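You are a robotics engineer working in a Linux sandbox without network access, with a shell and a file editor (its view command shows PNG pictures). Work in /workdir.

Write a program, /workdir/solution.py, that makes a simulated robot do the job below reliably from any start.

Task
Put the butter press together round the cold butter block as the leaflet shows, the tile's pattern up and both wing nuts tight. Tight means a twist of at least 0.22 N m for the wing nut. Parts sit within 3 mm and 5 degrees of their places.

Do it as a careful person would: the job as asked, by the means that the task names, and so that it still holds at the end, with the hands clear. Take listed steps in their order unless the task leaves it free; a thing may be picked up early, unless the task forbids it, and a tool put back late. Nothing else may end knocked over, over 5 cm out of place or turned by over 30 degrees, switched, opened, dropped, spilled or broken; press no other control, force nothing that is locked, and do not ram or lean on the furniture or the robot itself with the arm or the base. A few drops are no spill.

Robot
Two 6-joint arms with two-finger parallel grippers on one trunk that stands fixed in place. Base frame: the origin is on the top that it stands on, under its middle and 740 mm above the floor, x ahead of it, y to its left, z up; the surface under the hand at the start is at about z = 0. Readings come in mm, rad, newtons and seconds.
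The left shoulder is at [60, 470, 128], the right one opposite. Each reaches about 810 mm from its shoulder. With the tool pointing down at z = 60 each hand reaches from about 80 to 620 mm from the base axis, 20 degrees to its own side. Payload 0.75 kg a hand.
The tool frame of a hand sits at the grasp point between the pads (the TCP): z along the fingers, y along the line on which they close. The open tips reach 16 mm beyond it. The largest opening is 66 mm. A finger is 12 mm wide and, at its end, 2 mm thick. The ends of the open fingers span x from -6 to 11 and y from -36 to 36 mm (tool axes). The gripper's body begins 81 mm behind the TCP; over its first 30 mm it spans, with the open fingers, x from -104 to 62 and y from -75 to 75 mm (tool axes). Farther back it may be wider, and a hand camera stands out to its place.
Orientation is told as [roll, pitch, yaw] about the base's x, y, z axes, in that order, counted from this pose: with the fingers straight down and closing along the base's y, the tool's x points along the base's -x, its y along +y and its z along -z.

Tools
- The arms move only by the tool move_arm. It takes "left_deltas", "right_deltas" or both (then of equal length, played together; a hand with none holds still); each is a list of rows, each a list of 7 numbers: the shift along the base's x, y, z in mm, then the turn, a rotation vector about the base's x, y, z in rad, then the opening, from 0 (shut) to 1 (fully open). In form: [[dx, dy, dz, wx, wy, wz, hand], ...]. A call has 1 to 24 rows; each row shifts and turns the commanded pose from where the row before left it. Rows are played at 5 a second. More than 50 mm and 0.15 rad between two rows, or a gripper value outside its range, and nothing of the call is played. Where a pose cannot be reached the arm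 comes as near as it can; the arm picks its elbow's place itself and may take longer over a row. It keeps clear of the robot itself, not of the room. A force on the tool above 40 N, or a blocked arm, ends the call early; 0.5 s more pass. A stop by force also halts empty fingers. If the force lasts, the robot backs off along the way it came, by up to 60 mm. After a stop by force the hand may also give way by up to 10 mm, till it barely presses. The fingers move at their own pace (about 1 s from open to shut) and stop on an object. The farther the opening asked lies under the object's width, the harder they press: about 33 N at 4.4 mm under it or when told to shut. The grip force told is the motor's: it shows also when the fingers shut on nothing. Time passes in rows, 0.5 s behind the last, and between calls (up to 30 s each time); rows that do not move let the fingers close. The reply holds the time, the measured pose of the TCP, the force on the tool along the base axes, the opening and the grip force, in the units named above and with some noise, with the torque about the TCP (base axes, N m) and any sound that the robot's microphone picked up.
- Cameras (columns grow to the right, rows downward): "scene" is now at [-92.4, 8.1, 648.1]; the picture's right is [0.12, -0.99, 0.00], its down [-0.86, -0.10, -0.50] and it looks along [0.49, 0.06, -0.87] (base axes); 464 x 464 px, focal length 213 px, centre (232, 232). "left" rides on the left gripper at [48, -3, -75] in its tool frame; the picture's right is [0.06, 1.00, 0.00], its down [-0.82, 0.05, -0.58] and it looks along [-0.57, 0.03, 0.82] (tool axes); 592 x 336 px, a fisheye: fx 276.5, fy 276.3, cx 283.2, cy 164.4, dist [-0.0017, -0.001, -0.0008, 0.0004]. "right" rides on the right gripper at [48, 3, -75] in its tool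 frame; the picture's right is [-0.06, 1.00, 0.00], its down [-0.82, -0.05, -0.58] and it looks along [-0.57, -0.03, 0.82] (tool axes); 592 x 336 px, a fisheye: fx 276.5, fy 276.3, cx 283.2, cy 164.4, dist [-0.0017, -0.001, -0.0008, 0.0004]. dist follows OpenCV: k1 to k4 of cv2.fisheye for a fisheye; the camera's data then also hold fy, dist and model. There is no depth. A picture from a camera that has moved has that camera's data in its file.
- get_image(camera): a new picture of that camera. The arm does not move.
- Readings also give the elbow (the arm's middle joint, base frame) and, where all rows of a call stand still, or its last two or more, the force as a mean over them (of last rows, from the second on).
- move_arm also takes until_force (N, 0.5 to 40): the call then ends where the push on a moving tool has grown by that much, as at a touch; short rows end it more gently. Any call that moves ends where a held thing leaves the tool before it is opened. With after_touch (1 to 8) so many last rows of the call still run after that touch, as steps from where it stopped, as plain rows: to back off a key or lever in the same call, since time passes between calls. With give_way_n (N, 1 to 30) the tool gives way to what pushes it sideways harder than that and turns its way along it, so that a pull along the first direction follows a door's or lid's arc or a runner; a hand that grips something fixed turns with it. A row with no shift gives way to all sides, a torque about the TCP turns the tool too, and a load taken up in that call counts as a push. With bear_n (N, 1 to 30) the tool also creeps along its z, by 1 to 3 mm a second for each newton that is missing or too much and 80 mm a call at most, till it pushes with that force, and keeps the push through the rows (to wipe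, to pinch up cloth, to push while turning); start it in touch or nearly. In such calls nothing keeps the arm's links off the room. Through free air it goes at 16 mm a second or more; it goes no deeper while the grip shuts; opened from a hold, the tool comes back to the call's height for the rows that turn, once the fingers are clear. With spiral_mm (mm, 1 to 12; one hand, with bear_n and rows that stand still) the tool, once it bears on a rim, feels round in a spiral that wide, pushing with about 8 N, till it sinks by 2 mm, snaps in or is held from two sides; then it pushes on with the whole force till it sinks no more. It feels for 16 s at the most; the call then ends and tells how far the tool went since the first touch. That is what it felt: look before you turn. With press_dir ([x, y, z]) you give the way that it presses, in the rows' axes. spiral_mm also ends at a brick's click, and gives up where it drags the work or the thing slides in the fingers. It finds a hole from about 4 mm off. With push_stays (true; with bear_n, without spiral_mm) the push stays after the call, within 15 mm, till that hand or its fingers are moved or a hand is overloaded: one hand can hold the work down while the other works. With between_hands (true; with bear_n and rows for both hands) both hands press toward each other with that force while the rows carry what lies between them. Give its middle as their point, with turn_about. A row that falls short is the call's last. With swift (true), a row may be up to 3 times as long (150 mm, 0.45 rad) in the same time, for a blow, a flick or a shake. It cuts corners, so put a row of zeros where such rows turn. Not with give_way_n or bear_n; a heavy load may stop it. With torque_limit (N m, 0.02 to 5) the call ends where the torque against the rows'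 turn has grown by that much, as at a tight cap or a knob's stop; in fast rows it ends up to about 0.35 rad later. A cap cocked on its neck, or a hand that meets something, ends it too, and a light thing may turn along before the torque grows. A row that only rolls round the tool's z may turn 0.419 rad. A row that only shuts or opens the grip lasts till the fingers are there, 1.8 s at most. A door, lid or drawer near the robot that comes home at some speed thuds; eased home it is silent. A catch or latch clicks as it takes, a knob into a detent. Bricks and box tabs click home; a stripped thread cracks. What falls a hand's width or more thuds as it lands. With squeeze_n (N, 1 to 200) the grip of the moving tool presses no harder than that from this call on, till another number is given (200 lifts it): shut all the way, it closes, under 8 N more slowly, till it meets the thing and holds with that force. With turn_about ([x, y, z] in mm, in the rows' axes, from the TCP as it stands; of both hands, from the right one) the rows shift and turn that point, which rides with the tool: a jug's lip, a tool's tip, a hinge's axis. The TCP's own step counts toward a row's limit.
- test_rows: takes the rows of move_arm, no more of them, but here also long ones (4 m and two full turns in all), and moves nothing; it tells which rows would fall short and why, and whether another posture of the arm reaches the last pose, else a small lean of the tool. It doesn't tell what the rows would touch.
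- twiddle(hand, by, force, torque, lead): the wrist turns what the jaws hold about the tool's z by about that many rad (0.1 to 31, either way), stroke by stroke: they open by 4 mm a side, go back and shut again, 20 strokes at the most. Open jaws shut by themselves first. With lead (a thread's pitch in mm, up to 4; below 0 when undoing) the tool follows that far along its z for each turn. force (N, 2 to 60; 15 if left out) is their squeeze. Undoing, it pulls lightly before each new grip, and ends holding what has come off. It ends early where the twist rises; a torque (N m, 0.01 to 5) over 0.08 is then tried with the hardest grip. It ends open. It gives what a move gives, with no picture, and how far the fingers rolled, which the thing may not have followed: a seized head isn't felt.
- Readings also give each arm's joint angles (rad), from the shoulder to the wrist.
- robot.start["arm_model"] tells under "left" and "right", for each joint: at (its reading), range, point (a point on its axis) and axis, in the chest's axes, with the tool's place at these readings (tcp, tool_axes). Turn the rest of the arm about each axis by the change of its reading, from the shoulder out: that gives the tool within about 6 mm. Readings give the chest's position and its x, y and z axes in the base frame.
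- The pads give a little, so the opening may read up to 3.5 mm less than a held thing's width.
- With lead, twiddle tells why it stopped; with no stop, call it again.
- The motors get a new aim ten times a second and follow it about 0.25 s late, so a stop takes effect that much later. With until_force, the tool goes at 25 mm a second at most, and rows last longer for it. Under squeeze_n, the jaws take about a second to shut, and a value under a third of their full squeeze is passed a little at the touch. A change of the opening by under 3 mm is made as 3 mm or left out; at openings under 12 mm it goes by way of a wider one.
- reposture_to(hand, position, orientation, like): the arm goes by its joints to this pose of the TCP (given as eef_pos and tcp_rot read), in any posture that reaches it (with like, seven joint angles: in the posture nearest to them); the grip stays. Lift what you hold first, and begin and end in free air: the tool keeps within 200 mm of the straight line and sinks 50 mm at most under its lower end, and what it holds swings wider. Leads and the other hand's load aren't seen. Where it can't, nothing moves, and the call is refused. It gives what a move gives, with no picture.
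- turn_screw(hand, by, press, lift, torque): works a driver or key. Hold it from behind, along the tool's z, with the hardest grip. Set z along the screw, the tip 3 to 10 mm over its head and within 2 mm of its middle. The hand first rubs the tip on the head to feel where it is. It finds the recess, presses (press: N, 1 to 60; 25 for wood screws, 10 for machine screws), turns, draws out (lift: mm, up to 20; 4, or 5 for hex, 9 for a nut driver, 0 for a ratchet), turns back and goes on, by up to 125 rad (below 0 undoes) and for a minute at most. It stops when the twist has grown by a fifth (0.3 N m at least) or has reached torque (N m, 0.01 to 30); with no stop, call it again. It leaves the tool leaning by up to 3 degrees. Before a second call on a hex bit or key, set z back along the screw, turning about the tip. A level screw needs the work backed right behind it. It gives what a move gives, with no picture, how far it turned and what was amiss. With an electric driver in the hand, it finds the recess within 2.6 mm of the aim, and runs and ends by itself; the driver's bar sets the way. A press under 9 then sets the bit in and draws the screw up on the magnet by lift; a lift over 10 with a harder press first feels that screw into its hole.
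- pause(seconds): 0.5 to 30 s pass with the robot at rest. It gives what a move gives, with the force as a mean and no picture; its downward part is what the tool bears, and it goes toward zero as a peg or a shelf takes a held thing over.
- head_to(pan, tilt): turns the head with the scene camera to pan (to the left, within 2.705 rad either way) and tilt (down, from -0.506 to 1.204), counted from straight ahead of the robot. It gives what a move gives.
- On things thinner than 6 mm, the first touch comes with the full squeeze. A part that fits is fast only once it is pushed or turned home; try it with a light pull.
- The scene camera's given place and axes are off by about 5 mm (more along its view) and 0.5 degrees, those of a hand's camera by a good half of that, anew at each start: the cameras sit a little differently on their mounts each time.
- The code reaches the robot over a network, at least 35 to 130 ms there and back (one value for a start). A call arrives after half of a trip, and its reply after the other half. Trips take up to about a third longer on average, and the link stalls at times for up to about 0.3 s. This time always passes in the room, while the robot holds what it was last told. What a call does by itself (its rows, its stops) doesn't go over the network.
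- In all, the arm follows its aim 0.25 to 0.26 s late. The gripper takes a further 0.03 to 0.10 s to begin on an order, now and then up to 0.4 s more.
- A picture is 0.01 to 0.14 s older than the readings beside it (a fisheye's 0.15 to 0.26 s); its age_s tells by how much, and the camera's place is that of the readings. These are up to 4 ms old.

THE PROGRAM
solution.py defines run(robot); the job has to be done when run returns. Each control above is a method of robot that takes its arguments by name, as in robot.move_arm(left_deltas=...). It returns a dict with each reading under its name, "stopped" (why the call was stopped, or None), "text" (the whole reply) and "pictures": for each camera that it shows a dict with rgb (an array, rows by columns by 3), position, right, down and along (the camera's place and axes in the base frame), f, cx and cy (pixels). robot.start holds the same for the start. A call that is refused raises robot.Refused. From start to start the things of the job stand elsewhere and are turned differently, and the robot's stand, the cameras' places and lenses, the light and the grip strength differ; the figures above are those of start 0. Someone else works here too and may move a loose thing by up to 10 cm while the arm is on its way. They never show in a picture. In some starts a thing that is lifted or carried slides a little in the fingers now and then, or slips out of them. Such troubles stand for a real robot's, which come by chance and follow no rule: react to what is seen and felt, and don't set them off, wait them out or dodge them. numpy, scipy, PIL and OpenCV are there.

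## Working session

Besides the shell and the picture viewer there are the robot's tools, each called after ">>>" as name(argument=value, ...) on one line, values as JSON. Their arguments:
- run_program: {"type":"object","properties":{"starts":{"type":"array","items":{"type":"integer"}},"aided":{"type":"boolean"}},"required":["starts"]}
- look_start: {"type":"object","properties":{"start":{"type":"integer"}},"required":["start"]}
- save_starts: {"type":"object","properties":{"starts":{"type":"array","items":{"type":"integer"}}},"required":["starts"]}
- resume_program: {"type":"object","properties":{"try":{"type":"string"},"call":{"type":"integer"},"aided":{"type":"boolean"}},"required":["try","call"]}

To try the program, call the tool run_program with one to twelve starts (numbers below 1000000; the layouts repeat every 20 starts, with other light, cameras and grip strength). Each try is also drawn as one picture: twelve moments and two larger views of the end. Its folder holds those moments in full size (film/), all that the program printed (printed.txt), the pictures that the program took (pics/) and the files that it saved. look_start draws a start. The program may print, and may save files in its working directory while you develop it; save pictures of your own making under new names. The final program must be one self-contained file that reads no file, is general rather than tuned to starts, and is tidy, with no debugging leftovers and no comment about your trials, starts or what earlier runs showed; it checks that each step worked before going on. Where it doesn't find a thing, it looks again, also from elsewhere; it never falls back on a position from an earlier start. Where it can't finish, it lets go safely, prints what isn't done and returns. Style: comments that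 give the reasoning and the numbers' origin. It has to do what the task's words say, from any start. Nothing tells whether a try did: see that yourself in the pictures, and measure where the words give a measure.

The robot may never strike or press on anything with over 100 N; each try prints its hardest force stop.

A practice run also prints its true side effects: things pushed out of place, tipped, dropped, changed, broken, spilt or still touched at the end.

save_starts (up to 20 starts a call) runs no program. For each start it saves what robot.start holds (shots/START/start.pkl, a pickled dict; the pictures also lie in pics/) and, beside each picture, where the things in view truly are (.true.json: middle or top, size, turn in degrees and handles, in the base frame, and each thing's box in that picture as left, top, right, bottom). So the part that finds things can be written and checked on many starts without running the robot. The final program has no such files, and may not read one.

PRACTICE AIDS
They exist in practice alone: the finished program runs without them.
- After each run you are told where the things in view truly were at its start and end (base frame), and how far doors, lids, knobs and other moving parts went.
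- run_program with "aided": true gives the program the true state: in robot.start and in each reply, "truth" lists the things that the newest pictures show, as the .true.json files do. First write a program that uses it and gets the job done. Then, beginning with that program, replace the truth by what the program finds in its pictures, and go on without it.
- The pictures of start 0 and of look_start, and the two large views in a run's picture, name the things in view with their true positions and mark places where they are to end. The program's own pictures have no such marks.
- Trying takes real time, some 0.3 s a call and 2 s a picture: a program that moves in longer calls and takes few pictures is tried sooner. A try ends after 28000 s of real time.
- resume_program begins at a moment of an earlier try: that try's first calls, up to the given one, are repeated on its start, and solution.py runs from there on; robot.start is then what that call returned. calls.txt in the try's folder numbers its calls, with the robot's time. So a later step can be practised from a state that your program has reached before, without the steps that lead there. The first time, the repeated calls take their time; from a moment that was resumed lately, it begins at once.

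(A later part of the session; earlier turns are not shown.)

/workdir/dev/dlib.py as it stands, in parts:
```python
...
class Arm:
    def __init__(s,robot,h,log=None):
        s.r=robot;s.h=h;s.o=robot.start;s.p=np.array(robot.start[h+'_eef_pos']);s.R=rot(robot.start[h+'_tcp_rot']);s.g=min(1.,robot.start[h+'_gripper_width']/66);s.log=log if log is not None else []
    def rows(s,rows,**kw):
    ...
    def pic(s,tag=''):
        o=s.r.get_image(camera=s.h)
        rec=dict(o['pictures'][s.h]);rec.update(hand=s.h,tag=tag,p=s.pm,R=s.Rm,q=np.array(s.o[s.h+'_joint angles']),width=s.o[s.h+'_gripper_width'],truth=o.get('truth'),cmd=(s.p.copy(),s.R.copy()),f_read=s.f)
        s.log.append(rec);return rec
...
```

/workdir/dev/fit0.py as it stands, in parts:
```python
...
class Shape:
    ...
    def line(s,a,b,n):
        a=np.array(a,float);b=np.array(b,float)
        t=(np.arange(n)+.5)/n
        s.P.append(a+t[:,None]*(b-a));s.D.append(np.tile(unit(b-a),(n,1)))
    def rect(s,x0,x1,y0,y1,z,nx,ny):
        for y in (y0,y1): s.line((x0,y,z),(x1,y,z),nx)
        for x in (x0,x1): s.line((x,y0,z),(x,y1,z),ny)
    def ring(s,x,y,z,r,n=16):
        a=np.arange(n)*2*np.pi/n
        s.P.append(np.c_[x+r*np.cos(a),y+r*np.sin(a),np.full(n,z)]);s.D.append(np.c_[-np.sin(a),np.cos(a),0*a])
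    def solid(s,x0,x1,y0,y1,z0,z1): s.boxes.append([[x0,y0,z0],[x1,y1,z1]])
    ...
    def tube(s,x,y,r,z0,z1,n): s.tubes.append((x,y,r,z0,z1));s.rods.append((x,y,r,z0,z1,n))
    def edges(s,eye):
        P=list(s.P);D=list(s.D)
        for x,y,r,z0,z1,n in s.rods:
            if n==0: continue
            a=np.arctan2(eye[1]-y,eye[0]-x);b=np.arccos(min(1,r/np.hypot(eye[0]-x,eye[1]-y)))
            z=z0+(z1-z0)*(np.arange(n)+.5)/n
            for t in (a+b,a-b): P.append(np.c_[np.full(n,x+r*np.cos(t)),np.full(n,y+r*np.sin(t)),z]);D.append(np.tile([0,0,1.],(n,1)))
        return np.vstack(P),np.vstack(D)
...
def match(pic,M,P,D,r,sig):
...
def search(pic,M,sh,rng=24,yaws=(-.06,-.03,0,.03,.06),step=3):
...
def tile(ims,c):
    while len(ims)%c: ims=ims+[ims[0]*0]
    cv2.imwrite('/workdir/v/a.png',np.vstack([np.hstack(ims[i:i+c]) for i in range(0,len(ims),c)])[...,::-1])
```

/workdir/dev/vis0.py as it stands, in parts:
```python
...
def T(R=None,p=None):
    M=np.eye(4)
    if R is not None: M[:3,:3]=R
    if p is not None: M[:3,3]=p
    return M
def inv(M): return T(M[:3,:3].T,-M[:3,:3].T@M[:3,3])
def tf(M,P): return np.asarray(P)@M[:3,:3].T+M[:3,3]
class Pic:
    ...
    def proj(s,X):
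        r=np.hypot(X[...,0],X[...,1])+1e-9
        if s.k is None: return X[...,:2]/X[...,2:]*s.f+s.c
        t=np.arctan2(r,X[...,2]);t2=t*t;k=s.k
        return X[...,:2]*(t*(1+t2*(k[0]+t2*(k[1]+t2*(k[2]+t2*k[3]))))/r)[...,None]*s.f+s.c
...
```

>>> run_program(starts=[4,24])

```text
start 4: the program ran to its end; ended at 118 s after 250 calls; force stops 0; side effects: none; picture: runs/007_start4/film.png
truly, at the start (base frame, mm): butter press base middle [305.0, 109.0, 68.0], turned 167.0 degrees; pattern tile middle [182.0, -279.0, 14.0], turned -155.0 degrees; cold butter block middle [213.0, -187.0, 23.0], turned -171.0 degrees; long side board middle [247.0, 432.0, 40.0], turned -104.0 degrees; short end board middle [375.0, 433.0, 36.0], turned -104.0 degrees; spacer collar middle [455.0, -85.0, 11.0], turned -21.0 degrees; long side board middle [304.0, 418.0, 40.0], turned -104.0 degrees; short end board middle [356.0, 308.0, 36.0], turned -104.0 degrees; spacer collar middle [449.0, -359.0, 11.0], turned -93.0 degrees; red peg middle [457.0, 445.0, 39.0], turned 76.0 degrees; red peg middle [448.0, 410.0, 39.0], turned 76.0 degrees; red peg middle [439.0, 376.0, 39.0], turned 76.0 degrees; red peg middle [431.0, 341.0, 39.0], turned 76.0 degrees; plunger bar middle [370.0, -222.0, 23.0], turned -90.0 degrees; wing nut middle [523.0, -237.0, 9.0], turned 3.0 degrees; wing nut middle [474.0, -307.0, 17.0], turned 127.0 degrees
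truly, at the end (base frame, mm): butter press base middle [305.0, 109.0, 68.0], turned 167.0 degrees; pattern tile middle [182.0, -279.0, 14.0], turned -155.0 degrees; cold butter block middle [213.0, -187.0, 23.0], turned -171.0 degrees; long side board middle [247.0, 432.0, 40.0], turned -104.0 degrees; short end board middle [375.0, 433.0, 36.0], turned -104.0 degrees; spacer collar middle [455.0, -85.0, 11.0], turned -21.0 degrees; long side board middle [304.0, 418.0, 40.0], turned -104.0 degrees; short end board middle [356.0, 308.0, 36.0], turned -104.0 degrees; spacer collar middle [449.0, -359.0, 11.0], turned -93.0 degrees; red peg middle [457.0, 445.0, 39.0], turned 76.0 degrees; plunger bar middle [370.0, -222.0, 23.0], turned -90.0 degrees; wing nut middle [523.0, -237.0, 9.0], turned 3.0 degrees; wing nut middle [474.0, -307.0, 17.0], turned 127.0 degrees; vinegar cruet middle [275.0, -690.0, 46.0], turned 90.0 degrees; green parts board middle [370.0, -222.0, 4.0], turned -90.0 degrees; green parts board middle [337.0, 379.0, 12.0], turned -104.0 degrees
l go [305. 135. 170.] [ 0.   0.  -1.6] err [-0.9  7.8 -2.2] [0.32 1.2  0.58] F [-3.7  4.9 -2. ] q [ 0.92  0.19  0.    1.53  0.01  1.44 -0.67]
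l go [300. 300. 260.] [0. 0. 0.] err [ 0.4 -1.7 -1.2] [ 0.4   0.11 -0.69] F [ 2.9 -3.2  0.9] q [ 0.62 -0.2   0.    1.69 -0.01  1.66  0.61]
l go [130. 150. 120.] [ 0.   0.  -1.2] err [2.3 1.4 3.4] [-0.22  0.1   0.63] F [-0.2  0.   0.5] q [ 1.35 -0.04  0.    1.98  0.    1.2   0.15]
66.1 0.0
52.9 0.0
40.0 0.0
26.0 0.0
12.9 0.1
0.0 25.4

start 24: the program ran to its end; ended at 114 s after 250 calls; force stops 0; side effects: none; picture: runs/007_start24/film.png
truly, at the start (base frame, mm): butter press base middle [305.0, 109.0, 68.0], turned 167.0 degrees; pattern tile middle [182.0, -279.0, 14.0], turned -155.0 degrees; cold butter block middle [213.0, -187.0, 23.0], turned -171.0 degrees; long side board middle [247.0, 432.0, 40.0], turned -104.0 degrees; short end board middle [375.0, 433.0, 36.0], turned -104.0 degrees; spacer collar middle [455.0, -85.0, 11.0], turned -21.0 degrees; long side board middle [304.0, 418.0, 40.0], turned -104.0 degrees; short end board middle [356.0, 308.0, 36.0], turned -104.0 degrees; spacer collar middle [449.0, -359.0, 11.0], turned -93.0 degrees; red peg middle [457.0, 445.0, 39.0], turned 76.0 degrees; red peg middle [448.0, 410.0, 39.0], turned 76.0 degrees; red peg middle [439.0, 376.0, 39.0], turned 76.0 degrees; red peg middle [431.0, 341.0, 39.0], turned 76.0 degrees; plunger bar middle [370.0, -222.0, 23.0], turned -90.0 degrees; wing nut middle [523.0, -237.0, 9.0], turned 3.0 degrees; wing nut middle [474.0, -307.0, 17.0], turned 127.0 degrees
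truly, at the end (base frame, mm): butter press base middle [305.0, 109.0, 68.0], turned 167.0 degrees; pattern tile middle [182.0, -279.0, 14.0], turned -155.0 degrees; cold butter block middle [213.0, -187.0, 23.0], turned -171.0 degrees; long side board middle [247.0, 432.0, 40.0], turned -104.0 degrees; short end board middle [375.0, 433.0, 36.0], turned -104.0 degrees; spacer collar middle [455.0, -85.0, 11.0], turned -21.0 degrees; long side board middle [304.0, 418.0, 40.0], turned -104.0 degrees; short end board middle [356.0, 308.0, 36.0], turned -104.0 degrees; spacer collar middle [449.0, -359.0, 11.0], turned -93.0 degrees; red peg middle [457.0, 445.0, 39.0], turned 76.0 degrees; red peg middle [448.0, 410.0, 39.0], turned 76.0 degrees; red peg middle [439.0, 376.0, 39.0], turned 76.0 degrees; red peg middle [431.0, 341.0, 39.0], turned 76.0 degrees; plunger bar middle [370.0, -222.0, 23.0], turned -90.0 degrees; wing nut middle [523.0, -237.0, 9.0], turned 3.0 degrees; wing nut middle [474.0, -307.0, 17.0], turned 127.0 degrees
l go [305. 135. 170.] [ 0.   0.  -1.6] err [-0.9  4.9 -4.1] [0.55 1.25 0.58] F [-2.7  4.6 -0.8] q [ 0.93  0.2   0.    1.52  0.01  1.44 -0.67]
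l go [300. 300. 260.] [0. 0. 0.] err [-1.1 -1.5 -2.1] [ 0.    0.   -0.57] F [ 3.1 -2.3  3.8] q [ 0.62 -0.21  0.    1.7   0.    1.65  0.61]
l go [130. 150. 120.] [ 0.   0.  -1.2] err [ 0.5  2.2 -0.7] [0.   0.31 0.75] F [-0.8  2.4  0.6] q [ 1.35 -0.04  0.    1.99  0.01  1.19  0.16]
65.9 0.0
52.9 0.1
40.0 0.1
25.9 0.0
13.0 0.0
0.0 25.6
```

```bash
ls /workdir/runs
```

```text
002_start0
003_start2
004_start0
005_start0
006_start4
007_start24
007_start4
```

```bash
cd /workdir; python3 -c "import matplotlib; print(matplotlib.__version__)"; cat > dev/t4.py <<'EOF'
import sys; sys.path.insert(0,'/workdir/dev')
from fit0 import *
def base():
    s=Shape();H=30
    s.solid(-125,125,-68,68,0,H);s.rect(-125,125,-68,68,H,50,28)
    s.rect(-49.5,49.5,-25.5,25.5,H,20,12)
    for g in (1,-1):
        s.rect(-78.5,78.5,g*27.5,g*40.5,H,30,3)
        for k in (1,-1): s.ring(k*28,g*48,H,4.6)
        s.tube(g*100,0,4,H,136.3,25);s.ring(g*100,0,136.3,4,12)
    return s
if __name__=='__main__':
  B=T(Rz(np.radians(167)),[305,109,0]);sh=base()
  for run in ('007_start4','007_start24'):
    L=pickle.load(open(f'/workdir/runs/{run}/out.pkl','rb'));E=np.eye(4);out=[]
    for i,d in enumerate(L[:114]):
        p=Pic(d);M,sc=search(p,inv(E@p.cam)@B,sh,rng=15 if i==0 else 6,yaws=(-.02,0,.02));E=B@inv(M)@inv(p.cam)
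        Tt=E@T(d['R'],d['p'])
        out.append([ik('left',*d['cmd']),ik('left',d['p'],d['R']),ik('left',Tt[:3,3],Tt[:3,:3]),np.r_[Tt[:3,3]-d['p'],np.degrees(lg(E[:3,:3]))]])
    out=np.array(out);np.save(f'/workdir/v/{run}.npy',out)
    np.set_printoptions(precision=0,linewidth=200)
    print(run)
    for j in range(6):
        o=out[19*j:19*j+19,:,j]*1000
        print('j',j,'meas-cmd',(o[:,1]-o[:,0]).round().astype(int));print('   true-meas',(o[:,2]-o[:,1]).round().astype(int))
EOF
time python3 dev/t4.py
```

```text
007_start4
j 0 meas-cmd [10 18  8  8  3  2  1  1  1  4 14 14 14 15 15 12 11 14  1]
   true-meas [-5 21  8  6  5  5  5  7  5  9  9 10 13 10 11 14 10 11 -7]
j 1 meas-cmd [-12  18   4  -5  -1  -1  -3   3   0  -4  10  21  22  22  21  22  16  23  -8]
   true-meas [-16  10  -2  -4  -6  -4  -3  -8  -3  -3  -1   0  -1   4   0  -1   7   2 -16]
j 2 meas-cmd [ 2 25  9  8  5  4  7 -2  1 -2 10 10  9 11 10  4 11  5 -8]
   true-meas [-6 19 -3 -4 -4 -4 -6 -3 -3 -8  1  1  3  4 -2 -1  2  5 -7]
j 3 meas-cmd [-21  -7 -17 -14 -16 -17 -18 -13 -17 -18 -12 -10 -12 -12 -10  -6  -8 -10 -19]
   true-meas [-43 -24 -26 -26 -27 -27 -23 -31 -27 -29 -16 -19 -17 -18 -19 -17 -17 -13 -41]
j 4 meas-cmd [-10   7   2   5  -2   0  -6   0   5   0  11   9   1  10   6  11   9   3  -5]
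   true-meas [-13  58   4  -2   3  -5   1  -2  -5   0   5  10  13   6  14   5   8  12 -20]
j 5 meas-cmd [ 0 21  7  8  0  2  4  3 -1  3 18 18 17 17 15 18 19 19  3]
   true-meas [13 49 27 29 32 27 34 34 31 33 37 42 39 36 41 37 38 40 16]
007_start24
j 0 meas-cmd [ 2  9  2  2 -2  0  1  1  1  2 12 13 13 13 14 13 12 15  5]
   true-meas [ 6 39 13 13 14 13 14 14 14 15 16 19 19 20 18 18 18 17  2]
j 1 meas-cmd [-5 26 11 -1 -3 -2  0 -2 -4 -6  8 21 21 19 17 20 22 21 -6]
   true-meas [-28 -15 -23 -23 -23 -25 -25 -26 -25 -23 -23 -20 -22 -19 -19 -21 -21 -21 -32]
j 2 meas-cmd [ 0 23 10  3  1 -2  1  2  2  0 10 12 12 11  6 12  9 12 -5]
   true-meas [ 0 20 13 11  8 10 11  5  5  6 10 14 11 12 15 15 15 15  4]
j 3 meas-cmd [-22 -11 -16 -17 -18 -17 -19 -19 -23 -20  -9  -7 -12 -10 -10  -9 -10 -11 -19]
   true-meas [-45 -12 -36 -35 -33 -32 -32 -31 -32 -33 -28 -27 -25 -28 -27 -27 -21 -27 -44]
j 4 meas-cmd [-1 12  3  2  2  7  5  0  2  0  5  7 13  9 11 16 11  7  9]
   true-meas [ -1  24   5   5   7   6  -1   7   7   9  13  13  10  12  11   9  10  12 -16]
j 5 meas-cmd [ 3 21  7  3 -2  2  0  7  6  4 15 17 14 18 18 16 20 12  0]
   true-meas [44 63 47 49 47 48 53 44 51 52 56 55 59 57 54 56 54 58 37]Traceback (most recent call last):
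  File "<string>", line 1, in <module>
    import matplotlib; print(matplotlib.__version__)
    ^^^^^^^^^^^^^^^^^
ModuleNotFoundError: No module named 'matplotlib'

real	1m9.311s
user	1m9.277s
sys	0m0.180s
```

```bash
cd /workdir; ls runs/007_start4/pics | wc -l; df -h /workdir | tail -1; python3 - <<'EOF'
import pickle,cv2,numpy as np
L=pickle.load(open('runs/007_start4/out.pkl','rb'))
ims=[]
for i in (114,117):
    im=(255*(L[i]['rgb']/255.)**0.6).astype(np.uint8);s=2.5
    im=cv2.resize(im,None,fx=s,fy=s,interpolation=cv2.INTER_CUBIC)
    for x in range(0,592,50):
        cv2.line(im,(int(x*s),0),(int(x*s),840),(0,200,255),1);cv2.putText(im,str(x),(int(x*s)+2,165),0,.45,(255,0,0))
    for y in range(0,336,50):
        cv2.line(im,(0,int(y*s)),(1480,int(y*s)),(0,200,255),1);cv2.putText(im,str(y),(2,int(y*s)-2),0,.45,(255,255,0))
    ims.append(im[150:])
cv2.imwrite('v/a.png',np.vstack(ims)[...,::-1])
EOF
```

```text
246
/dev/vda        252G  1.7G   80G   3% /
```

View /workdir/v/a.png

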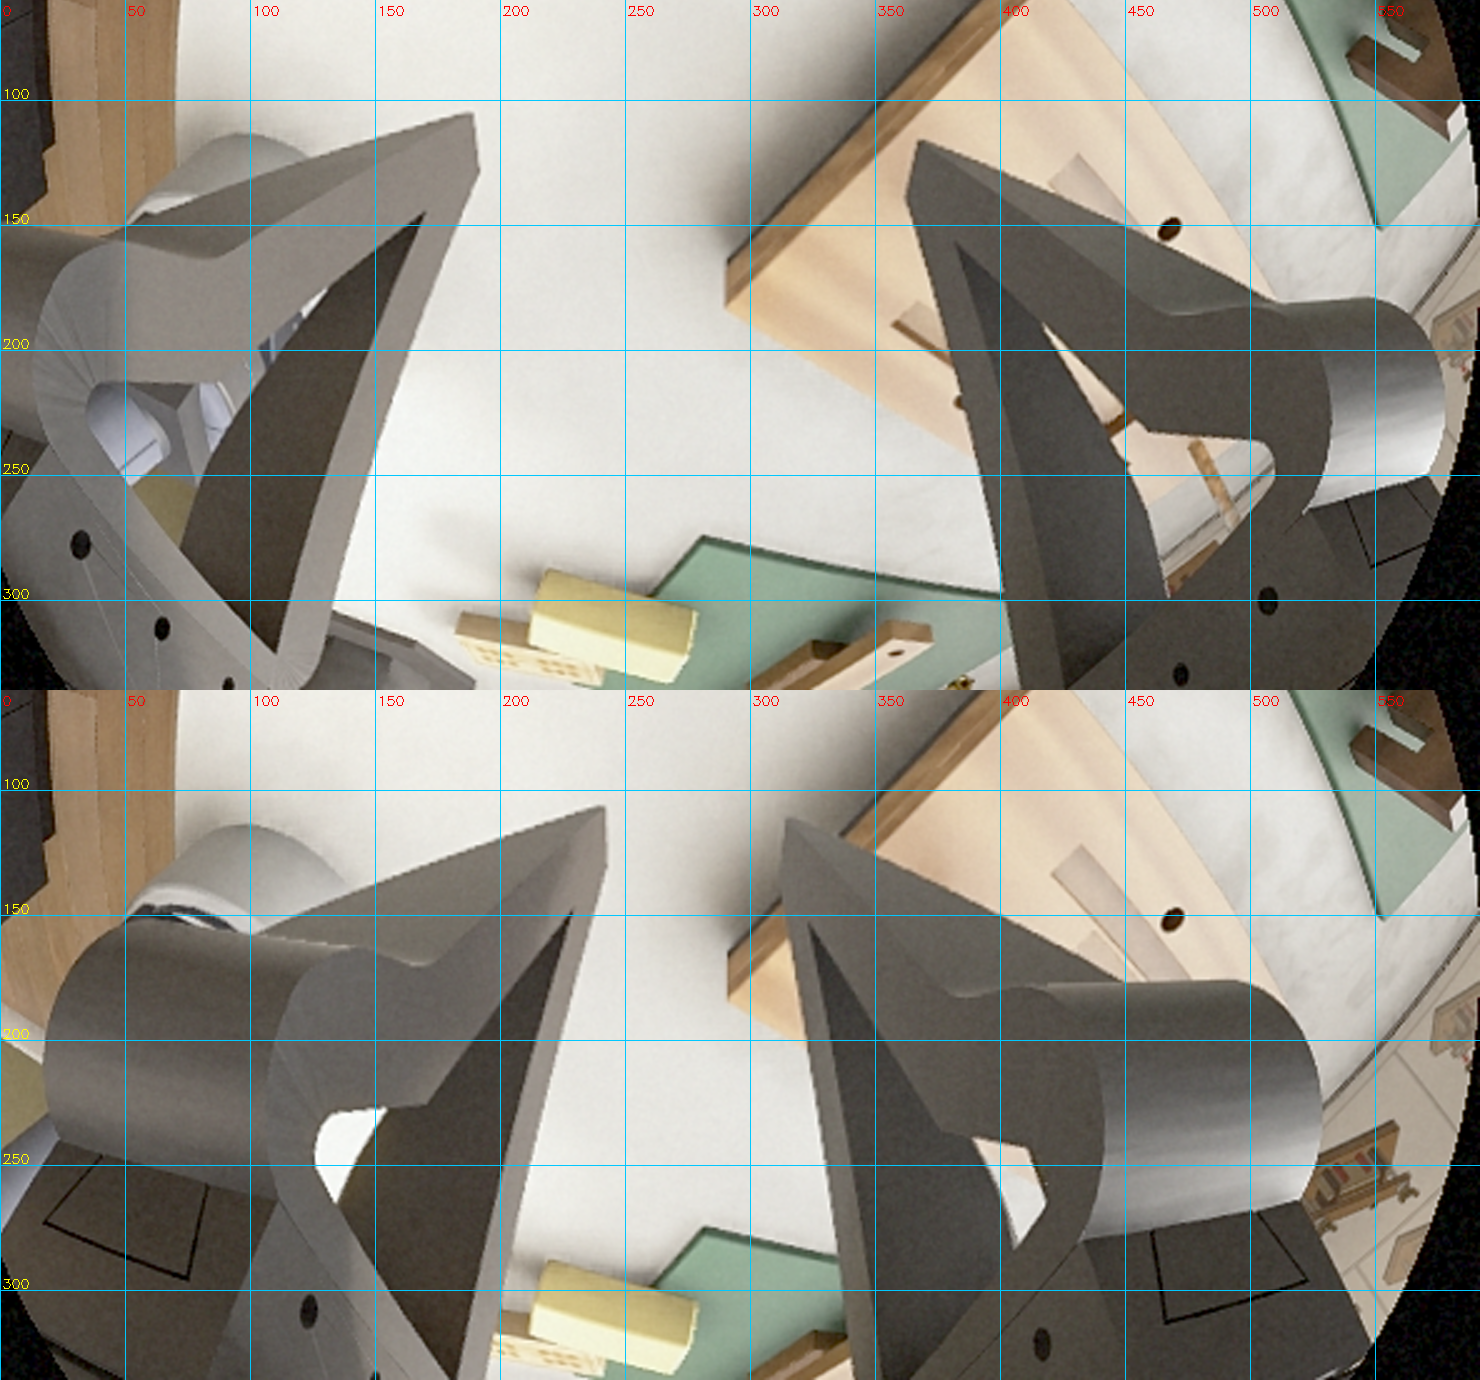

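```bash
cd /workdir; cat > dev/t5.py <<'EOF'
import sys; sys.path.insert(0,'/workdir/dev')
import fit0
from fit0 import *
L=pickle.load(open('/workdir/runs/007_start4/out.pkl','rb'))
def mount(d,p,R): return inv(T(R,p))@Pic(d).cam
K={}
for h in ('left','right'):
    Ms=[]
    for s in range(20):
        st=pickle.load(open(f'/workdir/shots/{s}/start.pkl','rb'))
        Ms.append(mount(st['pictures'][h],st[h+'_eef_pos'],rot(st[h+'_tcp_rot'])))
    Ms=np.array(Ms);np.set_printoptions(precision=4);print(h,Ms.mean(0)[:3],Ms.std(0)[:3,3])
    u,_,v=np.linalg.svd(Ms.mean(0)[:3,:3]);K[h]=T(u@v,Ms.mean(0)[:3,3])
np.set_printoptions(precision=2)
p=Pic(L[114]);M=inv(K['left'])
obs=dict(A=[(-1,66,188.8,104.8),(1,66,367.6,116.4),(-1,26,241.6,106.4),(1,26,314.8,110.8)],
C=[(-1,66,191.6,128.8),(1,66,362.8,140),(-1,26,242.8,130.4),(1,26,312.8,134)],
apex=[(-1,66,170,144.8),(1,66,382.8,157.2),(-1,26,228.8,148.4),(1,26,323.6,153.2)],
B=[(-1,66,42,154.4),(1,66,512.8,180.8),(-1,26,102,157.6),(1,26,450,176)],
bo=[(1,66,578,220),(1,26,528.8,224),(-1,26,17.2,208)],
bb=[(1,66,570.8,250.8),(1,26,520,264),(-1,26,24.8,239.6)],
bt=[(1,66,550,179.2),(1,26,496,176),(-1,26,52,152.8)],
screw=[(-1,66,32,277.6),(1,66,506.8,300),(-1,26,123.2,308.4),(1,26,416.4,321.6)])
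def f(x):
    r=[x[:3]/.005,x[3:6]/3];Mx=M@T(rv(x[:3]),x[3:6])
    for i,o in enumerate(obs.values()):
        P=x[6+3*i:9+3*i]
        for g,w,u,v in o: r.append(p.proj(tf(Mx,[P[0],g*(P[1]+w/2),P[2]]))-[u-.3,v-.3])
    return np.concatenate(r)
r=least_squares(f,np.zeros(6+3*len(obs)),loss='soft_l1');print(r.x[:6],dict(zip(obs,r.x[6:].reshape(-1,3))),r.fun)
pickle.dump(K,open('/workdir/v/K.pkl','wb'))
# edge bundle
pics=[];info=[]
for s in range(20):
    st=pickle.load(open(f'/workdir/shots/{s}/start.pkl','rb'))
    for h in K: pics.append(Pic(st['pictures'][h]));info.append((h,66,len(pics)-1))
for i in range(114,119): pics.append(Pic(L[i]));info.append(('left',L[i]['width'],8))
X=r.x[6:].reshape(-1,3);par=np.array([X[0],X[1],X[3],[-25,1,-45]])
def model(par,w):
    s=Shape()
    for g in (1,-1):
        A,C,B,D=[np.array([P[0],g*(P[1]+w/2),P[2]]) for P in par]
        s.line(A+.04*(B-A),B+.1*(A-B),30);s.line(A+.12*(C-A),C+.12*(A-C),8);s.line(C+.04*(D-C),D,30)
    return s.edges(None)
off=np.zeros((40,6))
def pose(h,o): return inv(K[h])@T(rv(o[:3]),o[3:])
for k,(p,(h,w,c)) in enumerate(zip(pics[:40],info)):
    P,D=model(par,w);P=P[np.r_[0:48,68:116]];D=D[np.r_[0:48,68:116]];best=-1
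    for dx in range(-8,9,2):
      for dy in range(-8,9,2):
        for dz in range(-9,10,3):
            sc=match(p,pose(h,np.r_[0,0,0,dx,dy,dz]),P,D,2,2)[2].mean()
            if sc>best: best=sc;off[c,3:]=dx,dy,dz
for rr,sig in ((14,8),(8,4),(5,2),(3,1),(3,1)):
    ob=[match(p,pose(h,off[c]),*model(par,w),rr,sig) for p,(h,w,c) in zip(pics,info)]
    def f(x):
        pp=x[:12].reshape(4,3);o=x[12:].reshape(40,6);r=[(o/[.005,.005,.005,3,3,3]).ravel()*.5,(pp-par).ravel()*.05,o.mean(0)*[1e4,1e4,1e4,10,10,10]]
        for p,(h,w,c),(q,n,wt) in zip(pics,info,ob): r.append(((p.proj(tf(pose(h,o[c]),model(pp,w)[0]))-q)*n).sum(1)*np.sqrt(wt))
        return np.concatenate(r)
    r=least_squares(f,np.r_[par.ravel(),off.ravel()],loss='cauchy',f_scale=sig/2,max_nfev=4,x_scale='jac');par=r.x[:12].reshape(4,3);off=r.x[12:].reshape(40,6)
    print(par.round(2).tolist(),np.median(np.abs(r.fun)))
print('sd',np.degrees(off[:,:3].std(0)),off[:,3:].std(0),'max',np.abs(off[:,3:]).max(0),off[8])
EOF
time python3 dev/t5.py
```

```text
left [[  0.06    -0.8166  -0.574   47.5644]
 [  0.9982   0.0492   0.0344  -2.8568]
 [  0.0001  -0.5751   0.8181 -74.9121]] [0.1593 0.1636 0.1176]
right [[ -0.0599  -0.8168  -0.5738  47.5216]
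 [  0.9982  -0.0492  -0.0343   2.9754]
 [ -0.0002  -0.5749   0.8182 -74.2732]] [0.4248 0.2998 0.5004]
[-0.    0.    0.    0.   -2.28  0.01] {'A': array([ 7.95,  0.19, 16.39]), 'C': array([-1.84,  0.18, 16.29]), 'apex': array([ 1.71,  1.92, -2.08]), 'B': array([ 19.77,  21.73, -36.32]), 'bo': array([ 24.01,  27.37, -55.24]), 'bb': array([ 18.52,  27.23, -58.36]), 'bt': array([ 24.86,  28.11, -42.64]), 'screw': array([ 11.96,   7.89, -61.56])} [-0.84  0.    0.41  0.   -0.76  0.    0.27  0.59  0.33 -1.03  0.45  0.3   0.5  -0.   -0.09  0.    0.   -1.82 -0.5   0.32 -0.55  0.55 -0.11  0.67 -0.08 -0.26
  0.26 -0.3   0.25  0.01 -2.27 -0.16 -1.67 -1.5  -0.16  0.36 -0.19  0.45  0.01  0.1   0.21  3.7   0.33 -6.08 -0.2  -1.04 -0.69  0.05 -1.05  0.51 -0.04 -0.12
  1.94  0.34  1.74 -0.13  0.44  0.32  0.57 -0.07 -0.19 -0.   -0.22 -0.2 ]
[[8.83, 0.02, 26.17], [-2.01, 1.36, 31.24], [19.04, 29.85, -30.06], [-14.54, -0.71, -35.82]] 0.8852242248034486
[[8.92, -0.17, 26.48], [-3.12, 1.26, 30.61], [18.86, 29.5, -30.49], [-14.1, -0.4, -37.81]] 0.6247859807926894
[[8.92, -0.17, 26.48], [-3.12, 1.26, 30.61], [18.86, 29.5, -30.49], [-14.1, -0.4, -37.81]] 0.49639456973527796
[[8.92, -0.17, 26.48], [-3.12, 1.26, 30.61], [18.86, 29.5, -30.49], [-14.1, -0.4, -37.81]] 0.41799797141773065
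[[8.92, -0.17, 26.48], [-3.12, 1.26, 30.61], [18.86, 29.5, -30.49], [-14.1, -0.4, -37.81]] 0.41799797141773065
sd [2.54 0.54 1.17] [2.05 2.3  3.14] max [ 5.18  5.86 18.04] [-0.05 -0.01 -0.02 -0.76 -4.03 -8.63]
real	2m20.447s
user	2m21.838s
sys	0m0.603s
```

```bash
cd /workdir; cat > dev/t6.py <<'EOF'
import sys; sys.path.insert(0,'/workdir/dev')
from fit0 import *
import json
ims=[]
for s in range(20):
    st=pickle.load(open(f'/workdir/shots/{s}/start.pkl','rb'));p=Pic(st['pictures']['scene'])
    res=3.;Y,X=np.meshgrid(np.arange(540,-540,-res),np.arange(660,-60,-res))
    uv=p.proj(tf(inv(p.cam),np.dstack([X,Y,0*X+6]))).astype(np.float32)
    im=cv2.remap(p.rgb,uv[...,0],uv[...,1],1)
    px=lambda x,y:(int((540-y)/res),int((660-x)/res))
    for x in range(0,601,100): cv2.line(im,px(x,540),px(x,-540),(0,0,255) if x==200 else (150,150,255))
    for y in range(-500,501,100): cv2.line(im,px(660,y),px(-60,y),(0,0,255) if y==0 else (150,150,255))
    cv2.putText(im,str(s),(5,20),0,.7,(255,0,255),2);ims.append(im)
tile(ims,5)
EOF
python3 dev/t6.py
```

```text
(no output)
```

View /workdir/v/a.png

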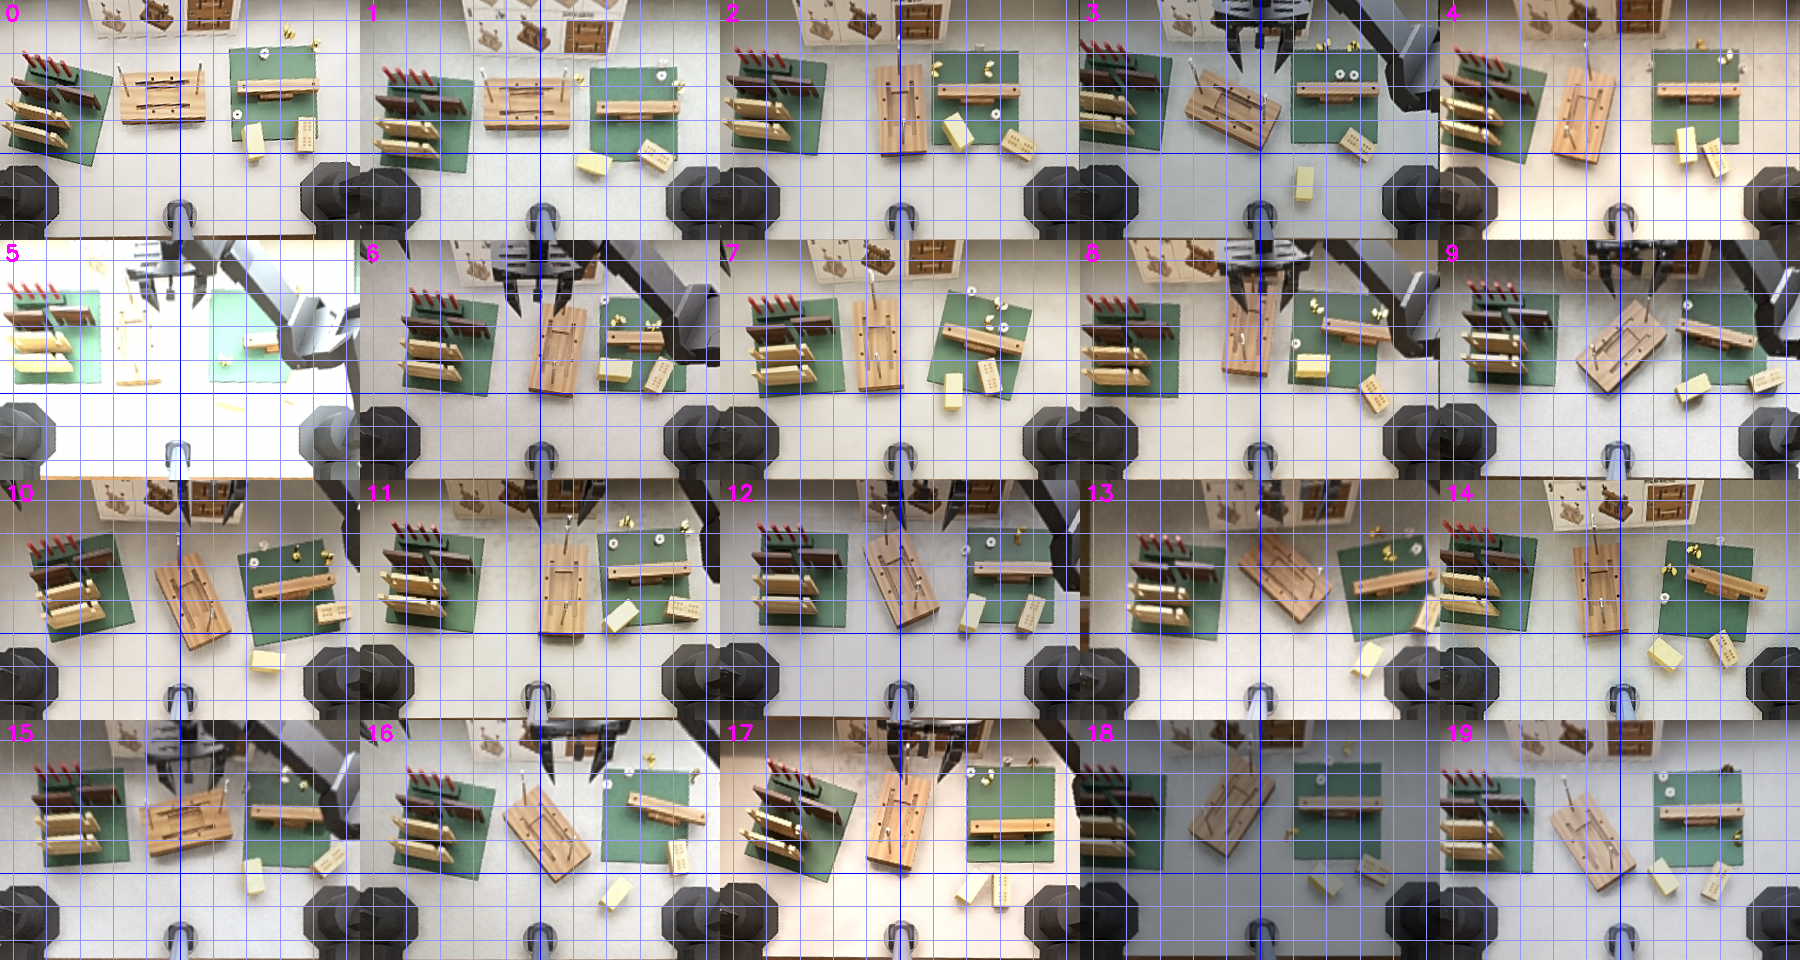

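```bash
cd /workdir
cat > dev/harness.py <<'EOF'
"""records every call, so that a try can be replayed and examined offline"""
import pickle, sys, io, contextlib, traceback, time, cv2, numpy as np
def pack(o):
    if not isinstance(o,dict) or not o.get('pictures'): return o
    o=dict(o);o['pictures']={c:dict(p,rgb=cv2.imencode('.png',p['rgb'],[cv2.IMWRITE_PNG_COMPRESSION,1])[1]) for c,p in o['pictures'].items()};return o
def unpack(o):
    if not isinstance(o,dict) or not o.get('pictures'): return o
    o=dict(o);o['pictures']={c:dict(p,rgb=cv2.imdecode(p['rgb'],1)) for c,p in o['pictures'].items()};return o
class Rec:
    def __init__(s,robot):
        s._r=robot;s.start=robot.start;s.Refused=robot.Refused;s._f=open('log.pkl','wb');s.n=0;s.last=robot.start;s._w(('start',{},pack(robot.start)))
    def _w(s,x): pickle.dump(x,s._f);s._f.flush()
    def __getattr__(s,name):
        def call(**kw):
            s.n+=1
            try: o=getattr(s._r,name)(**kw)
            except s.Refused as e: s._w((name,kw,('refused',str(e))));raise
            s._w((name,kw,pack(o)));s.last=o;return o
        return call
def load(run):
    out=[]
    with open(run if run.endswith('.pkl') else f'/workdir/runs/{run}/log.pkl','rb') as f:
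        while True:
            try: out.append(pickle.load(f))
            except (EOFError,pickle.UnpicklingError): return out
class End(BaseException): pass
class Replay:
    class Refused(Exception): pass
    def __init__(s,run,upto=10**9): s.log=load(run);s.start=unpack(s.log[0][2]);s.n=0;s.upto=upto;s.last=s.start
    def __getattr__(s,name):
        def call(**kw):
            s.n+=1
            if s.n>=len(s.log) or s.n>s.upto or s.log[s.n][0]!=name: raise End(f'{s.n} {name}')
            o=s.log[s.n][2]
            if isinstance(o,tuple): raise s.Refused(o[1])
            s.last=o;return unpack(o)
        return call
def go(robot,fn):
    r=Rec(robot);t=time.time()
    with open('out.txt','w',buffering=1) as f, contextlib.redirect_stdout(f):
        try: fn(r)
        except Exception: traceback.print_exc(file=f)
    lines=open('out.txt').read().splitlines()
    print(f'{time.time()-t:.0f}s real |',(lines[-1] if lines else '')[:200])
EOF
cat > dev/p1_arm.py <<'EOF'
import cv2
import numpy as np
from scipy.optimize import least_squares
from scipy.spatial.transform import Rotation

# ---------------------------------------------------------------------------
# Poses: 4 x 4 matrices, in mm and rad
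# ---------------------------------------------------------------------------


def pose(rotation=np.eye(3), place=(0, 0, 0)):
    result = np.eye(4)
    result[:3, :3], result[:3, 3] = rotation, place
    return result


def shift(x=0, y=0, z=0):
    return pose(place=(x, y, z))


def turn(x=0, y=0, z=0):
    """The turn by a rotation vector."""
    return pose(cv2.Rodrigues(np.array([x, y, z], float))[0])


def nudge(step):
    """The pose for six numbers: a rotation vector and a shift."""
    return shift(*step[3:]) @ turn(*step[:3])


def six(p):
    """The inverse of nudge."""
    return np.r_[Rotation.from_matrix(p[:3, :3]).as_rotvec(), p[:3, 3]]


def inv(p):
    return pose(p[:3, :3].T, -p[:3, :3].T @ p[:3, 3])


def apply(p, points):
    return np.asarray(points, float) @ p[:3, :3].T + p[:3, 3]


def heading(p):
    return np.arctan2(p[1, 0], p[0, 0])


def slope(p):
    """The angle between a pose's z and the vertical."""
    return np.arccos(np.clip(p[2, 2], -1, 1))


def distance(a, b):
    return np.linalg.norm(a[:3, 3] - b[:3, 3])


def between(a, b, share):
    step = six(inv(a) @ b)
    return a @ nudge(share * step)


def pointing_down(yaw=0, lean=0):
    """The tool's turn when it faces along yaw, its fingers leaning ahead."""
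    return turn(z=yaw) @ turn(y=np.pi - lean)


# ---------------------------------------------------------------------------
# The arms
# ---------------------------------------------------------------------------

# Link lengths and joint ranges as in robot.start["arm_model"]. Here the
# shoulder and elbow angles count from the upright and the straight arm.
UPPER_ARM, FOREARM, WRIST_TO_TCP = 305.9, 300.0, 200.0
JOINT_LOW = np.array([-3.0, -1.55, 0.22, -2.0, 0.25, -2.98])
JOINT_HIGH = np.array([3.0, 1.38, 2.85, 2.0, 2.12, 2.98])
FULL_OPENING = 66.0
# A joint stays where it is while its command is within about 0.01 rad (the
# shoulder) or 0.006 rad (the others). These steps cross that band both ways.
TAKE_UP = np.array([0.020, 0.030, 0.016, 0.020, 0.020, 0.025])


class Arm:
    """One arm. Poses given to it and by it are true ones, as far as its joint
    offsets are known; `aim` is the command, in the robot's own terms."""

    def __init__(self, robot, side):
        self.robot, self.side = robot, side
        self.reply = robot.start
        model = robot.start["arm_model"][side]
        self.shoulder = np.add(model["point"][1], robot.start["chest position"])
        self.offsets = np.zeros(6)
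        self.aim = self.read()
        self.opening = FULL_OPENING

    def forward(self, q):
        upper = turn(z=q[0]) @ turn(y=q[1])
        fore = upper @ turn(y=q[2])
        tool = fore @ turn(z=q[3]) @ turn(y=q[4]) @ turn(z=q[5])
        tool[:3, 3] = (self.shoulder + UPPER_ARM * upper[:3, 2]
                       + FOREARM * fore[:3, 2] + WRIST_TO_TCP * tool[:3, 2])
        return tool

    def stretch(self, tool):
        """The distance from the shoulder to the wrist."""
        return np.linalg.norm(apply(tool, (0, 0, -WRIST_TO_TCP)) - self.shoulder)

    def joints(self, tool):
        """Joint angles for a pose; out of reach, those of the straight arm."""
        x, y, z = apply(tool, (0, 0, -WRIST_TO_TCP)) - self.shoulder
        cosine = (x * x + y * y + z * z - UPPER_ARM ** 2 - FOREARM ** 2) / (2 * UPPER_ARM * FOREARM)
        elbow = np.arccos(np.clip(cosine, -1, 1))
        swing = np.arctan2(y, x)
        lift = np.arctan2(np.hypot(x, y), z) - np.arctan2(
            FOREARM * np.sin(elbow), UPPER_ARM + FOREARM * np.cos(elbow))
        wrist = (turn(z=swing) @ turn(y=lift + elbow))[:3, :3].T @ tool[:3, :3]
        return np.array([swing, lift, elbow, np.arctan2(wrist[1, 2], wrist[0, 2]),
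                         np.arccos(np.clip(wrist[2, 2], -1, 1)), np.arctan2(wrist[2, 1], -wrist[2, 0])])

    def reaches(self, tool):
        q = self.joints(tool) - self.offsets
        return bool(np.all(q > JOINT_LOW) and np.all(q < JOINT_HIGH))

    def read(self):
        roll_pitch_yaw = self.reply[self.side + "_tcp_rot"]
        return pose(Rotation.from_euler("xyz", roll_pitch_yaw).as_matrix(),
                    self.reply[self.side + "_eef_pos"]) @ pointing_down()

    def true(self, read):
        return self.forward(self.joints(read) + self.offsets)

    def command(self, tool):
        return self.forward(self.joints(tool) - self.offsets)

    @property
    def tool(self):
        return self.true(self.read())

    @property
    def width(self):
        return self.reply[self.side + "_gripper_width"]

    @property
    def force(self):
        return np.array(self.reply[self.side + "_wrist_force"])

    def play(self, aims, opening=None, still=0, pace=40.0, **options):
        """Runs through commanded poses, at most `pace` mm a row, and then
        stands still for some rows. Tells why it was stopped, if it was."""
        if opening is not None:
            self.opening = float(np.clip(opening, 0, FULL_OPENING))
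        rows, last = [], self.aim
        for aim in aims:
            spin = six(aim @ inv(last))[:3]
            step = np.r_[aim[:3, 3] - last[:3, 3], spin]
            count = int(max(distance(aim, last) / pace, np.linalg.norm(spin) / 0.14)) + 1
            rows += [step / count] * count
            last = aim
        rows += [np.zeros(6)] * still
        rows = [[*map(float, row), self.opening / FULL_OPENING] for row in rows]
        self.aim = last
        for first in range(0, len(rows), 24):
            self.reply = self.robot.move_arm(**{self.side + "_deltas": rows[first:first + 24]}, **options)
            if self.reply["stopped"]:
                self.aim = self.read()
                break
        return self.reply["stopped"]

    def swing(self, start, goal):
        """Poses from one to another with all joints moving evenly, which
        stays within reach and within the joints' ranges."""
        a, b = self.joints(start), self.joints(goal)
        count = int(np.max(np.abs(b - a) / [0.06, 0.06, 0.08, 0.12, 0.12, 0.12])) + 1
        return [self.forward(a + (b - a) * (i + 1) / count) for i in range(count)]
EOF
cat > solution.py <<'EOF'
import sys; sys.path.insert(0,'/workdir/dev')
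from p1_arm import *
import harness
def main(robot):
    A={s:Arm(robot,s) for s in ('left','right')}
    def go(h,x,y,z,yaw=0,lean=0,pic=True):
        a=A[h];g=shift(x,y,z)@pointing_down(yaw,lean)
        if not a.reaches(g): print('unreach',h,x,y,z);return
        r=a.play(a.swing(a.aim,g),still=3)
        if r or distance(a.read(),g)>20: print(h,x,y,z,r,a.read()[:3,3])
        if pic: robot.get_image(camera=h)
    go('right',300,-300,260,pic=False)
    for x in (470,360,240,120): go('right',x,-290,250,0,0.1 if x>400 else 0)
    go('right',270,-130,240,1.0);go('right',330,-110,230,0.3);go('right',250,-150,240,0.7,0.3);go('right',300,-80,200,1.8,0.1)
    go('right',260,-450,260,pic=False)
    for x in (400,300,190): go('left',x,360,250)
    go('left',270,150,240,-1.0);go('left',330,130,230,-0.3);go('left',250,170,240,-0.7,0.3);go('left',300,110,200,-1.8,0.1)
def run(robot): harness.go(robot,main)
EOF
python3 -c "
import sys; sys.path.insert(0,'dev')
from p1_arm import *
import pickle
class R: start=pickle.load(open('shots/3/start.pkl','rb'))
for s in ('left','right'):
    a=Arm(R,s);print(a.joints(a.aim),R.start[s+'_joint angles'],six(inv(a.aim)@a.forward(a.joints(a.aim))).round(4))
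"
```

```text
[-6.18032742e-01 -6.82690911e-02  1.22867549e+00  4.52662934e-04
  1.99618042e+00 -6.15795032e-01] [0.616, -0.264, 0.0, 1.424, 0.0, 1.997, 0.614] [-0.  0. -0. -0.  0.  0.]
[1.12524265e+00 1.04740172e+00 8.27778207e-02 8.10321444e-04
 2.05076207e+00 1.11428763e+00] [1.126, 0.857, 0.0, 0.269, 0.0, 2.054, 1.115] [ 0.  0. -0.  0. -0. -0.]
```

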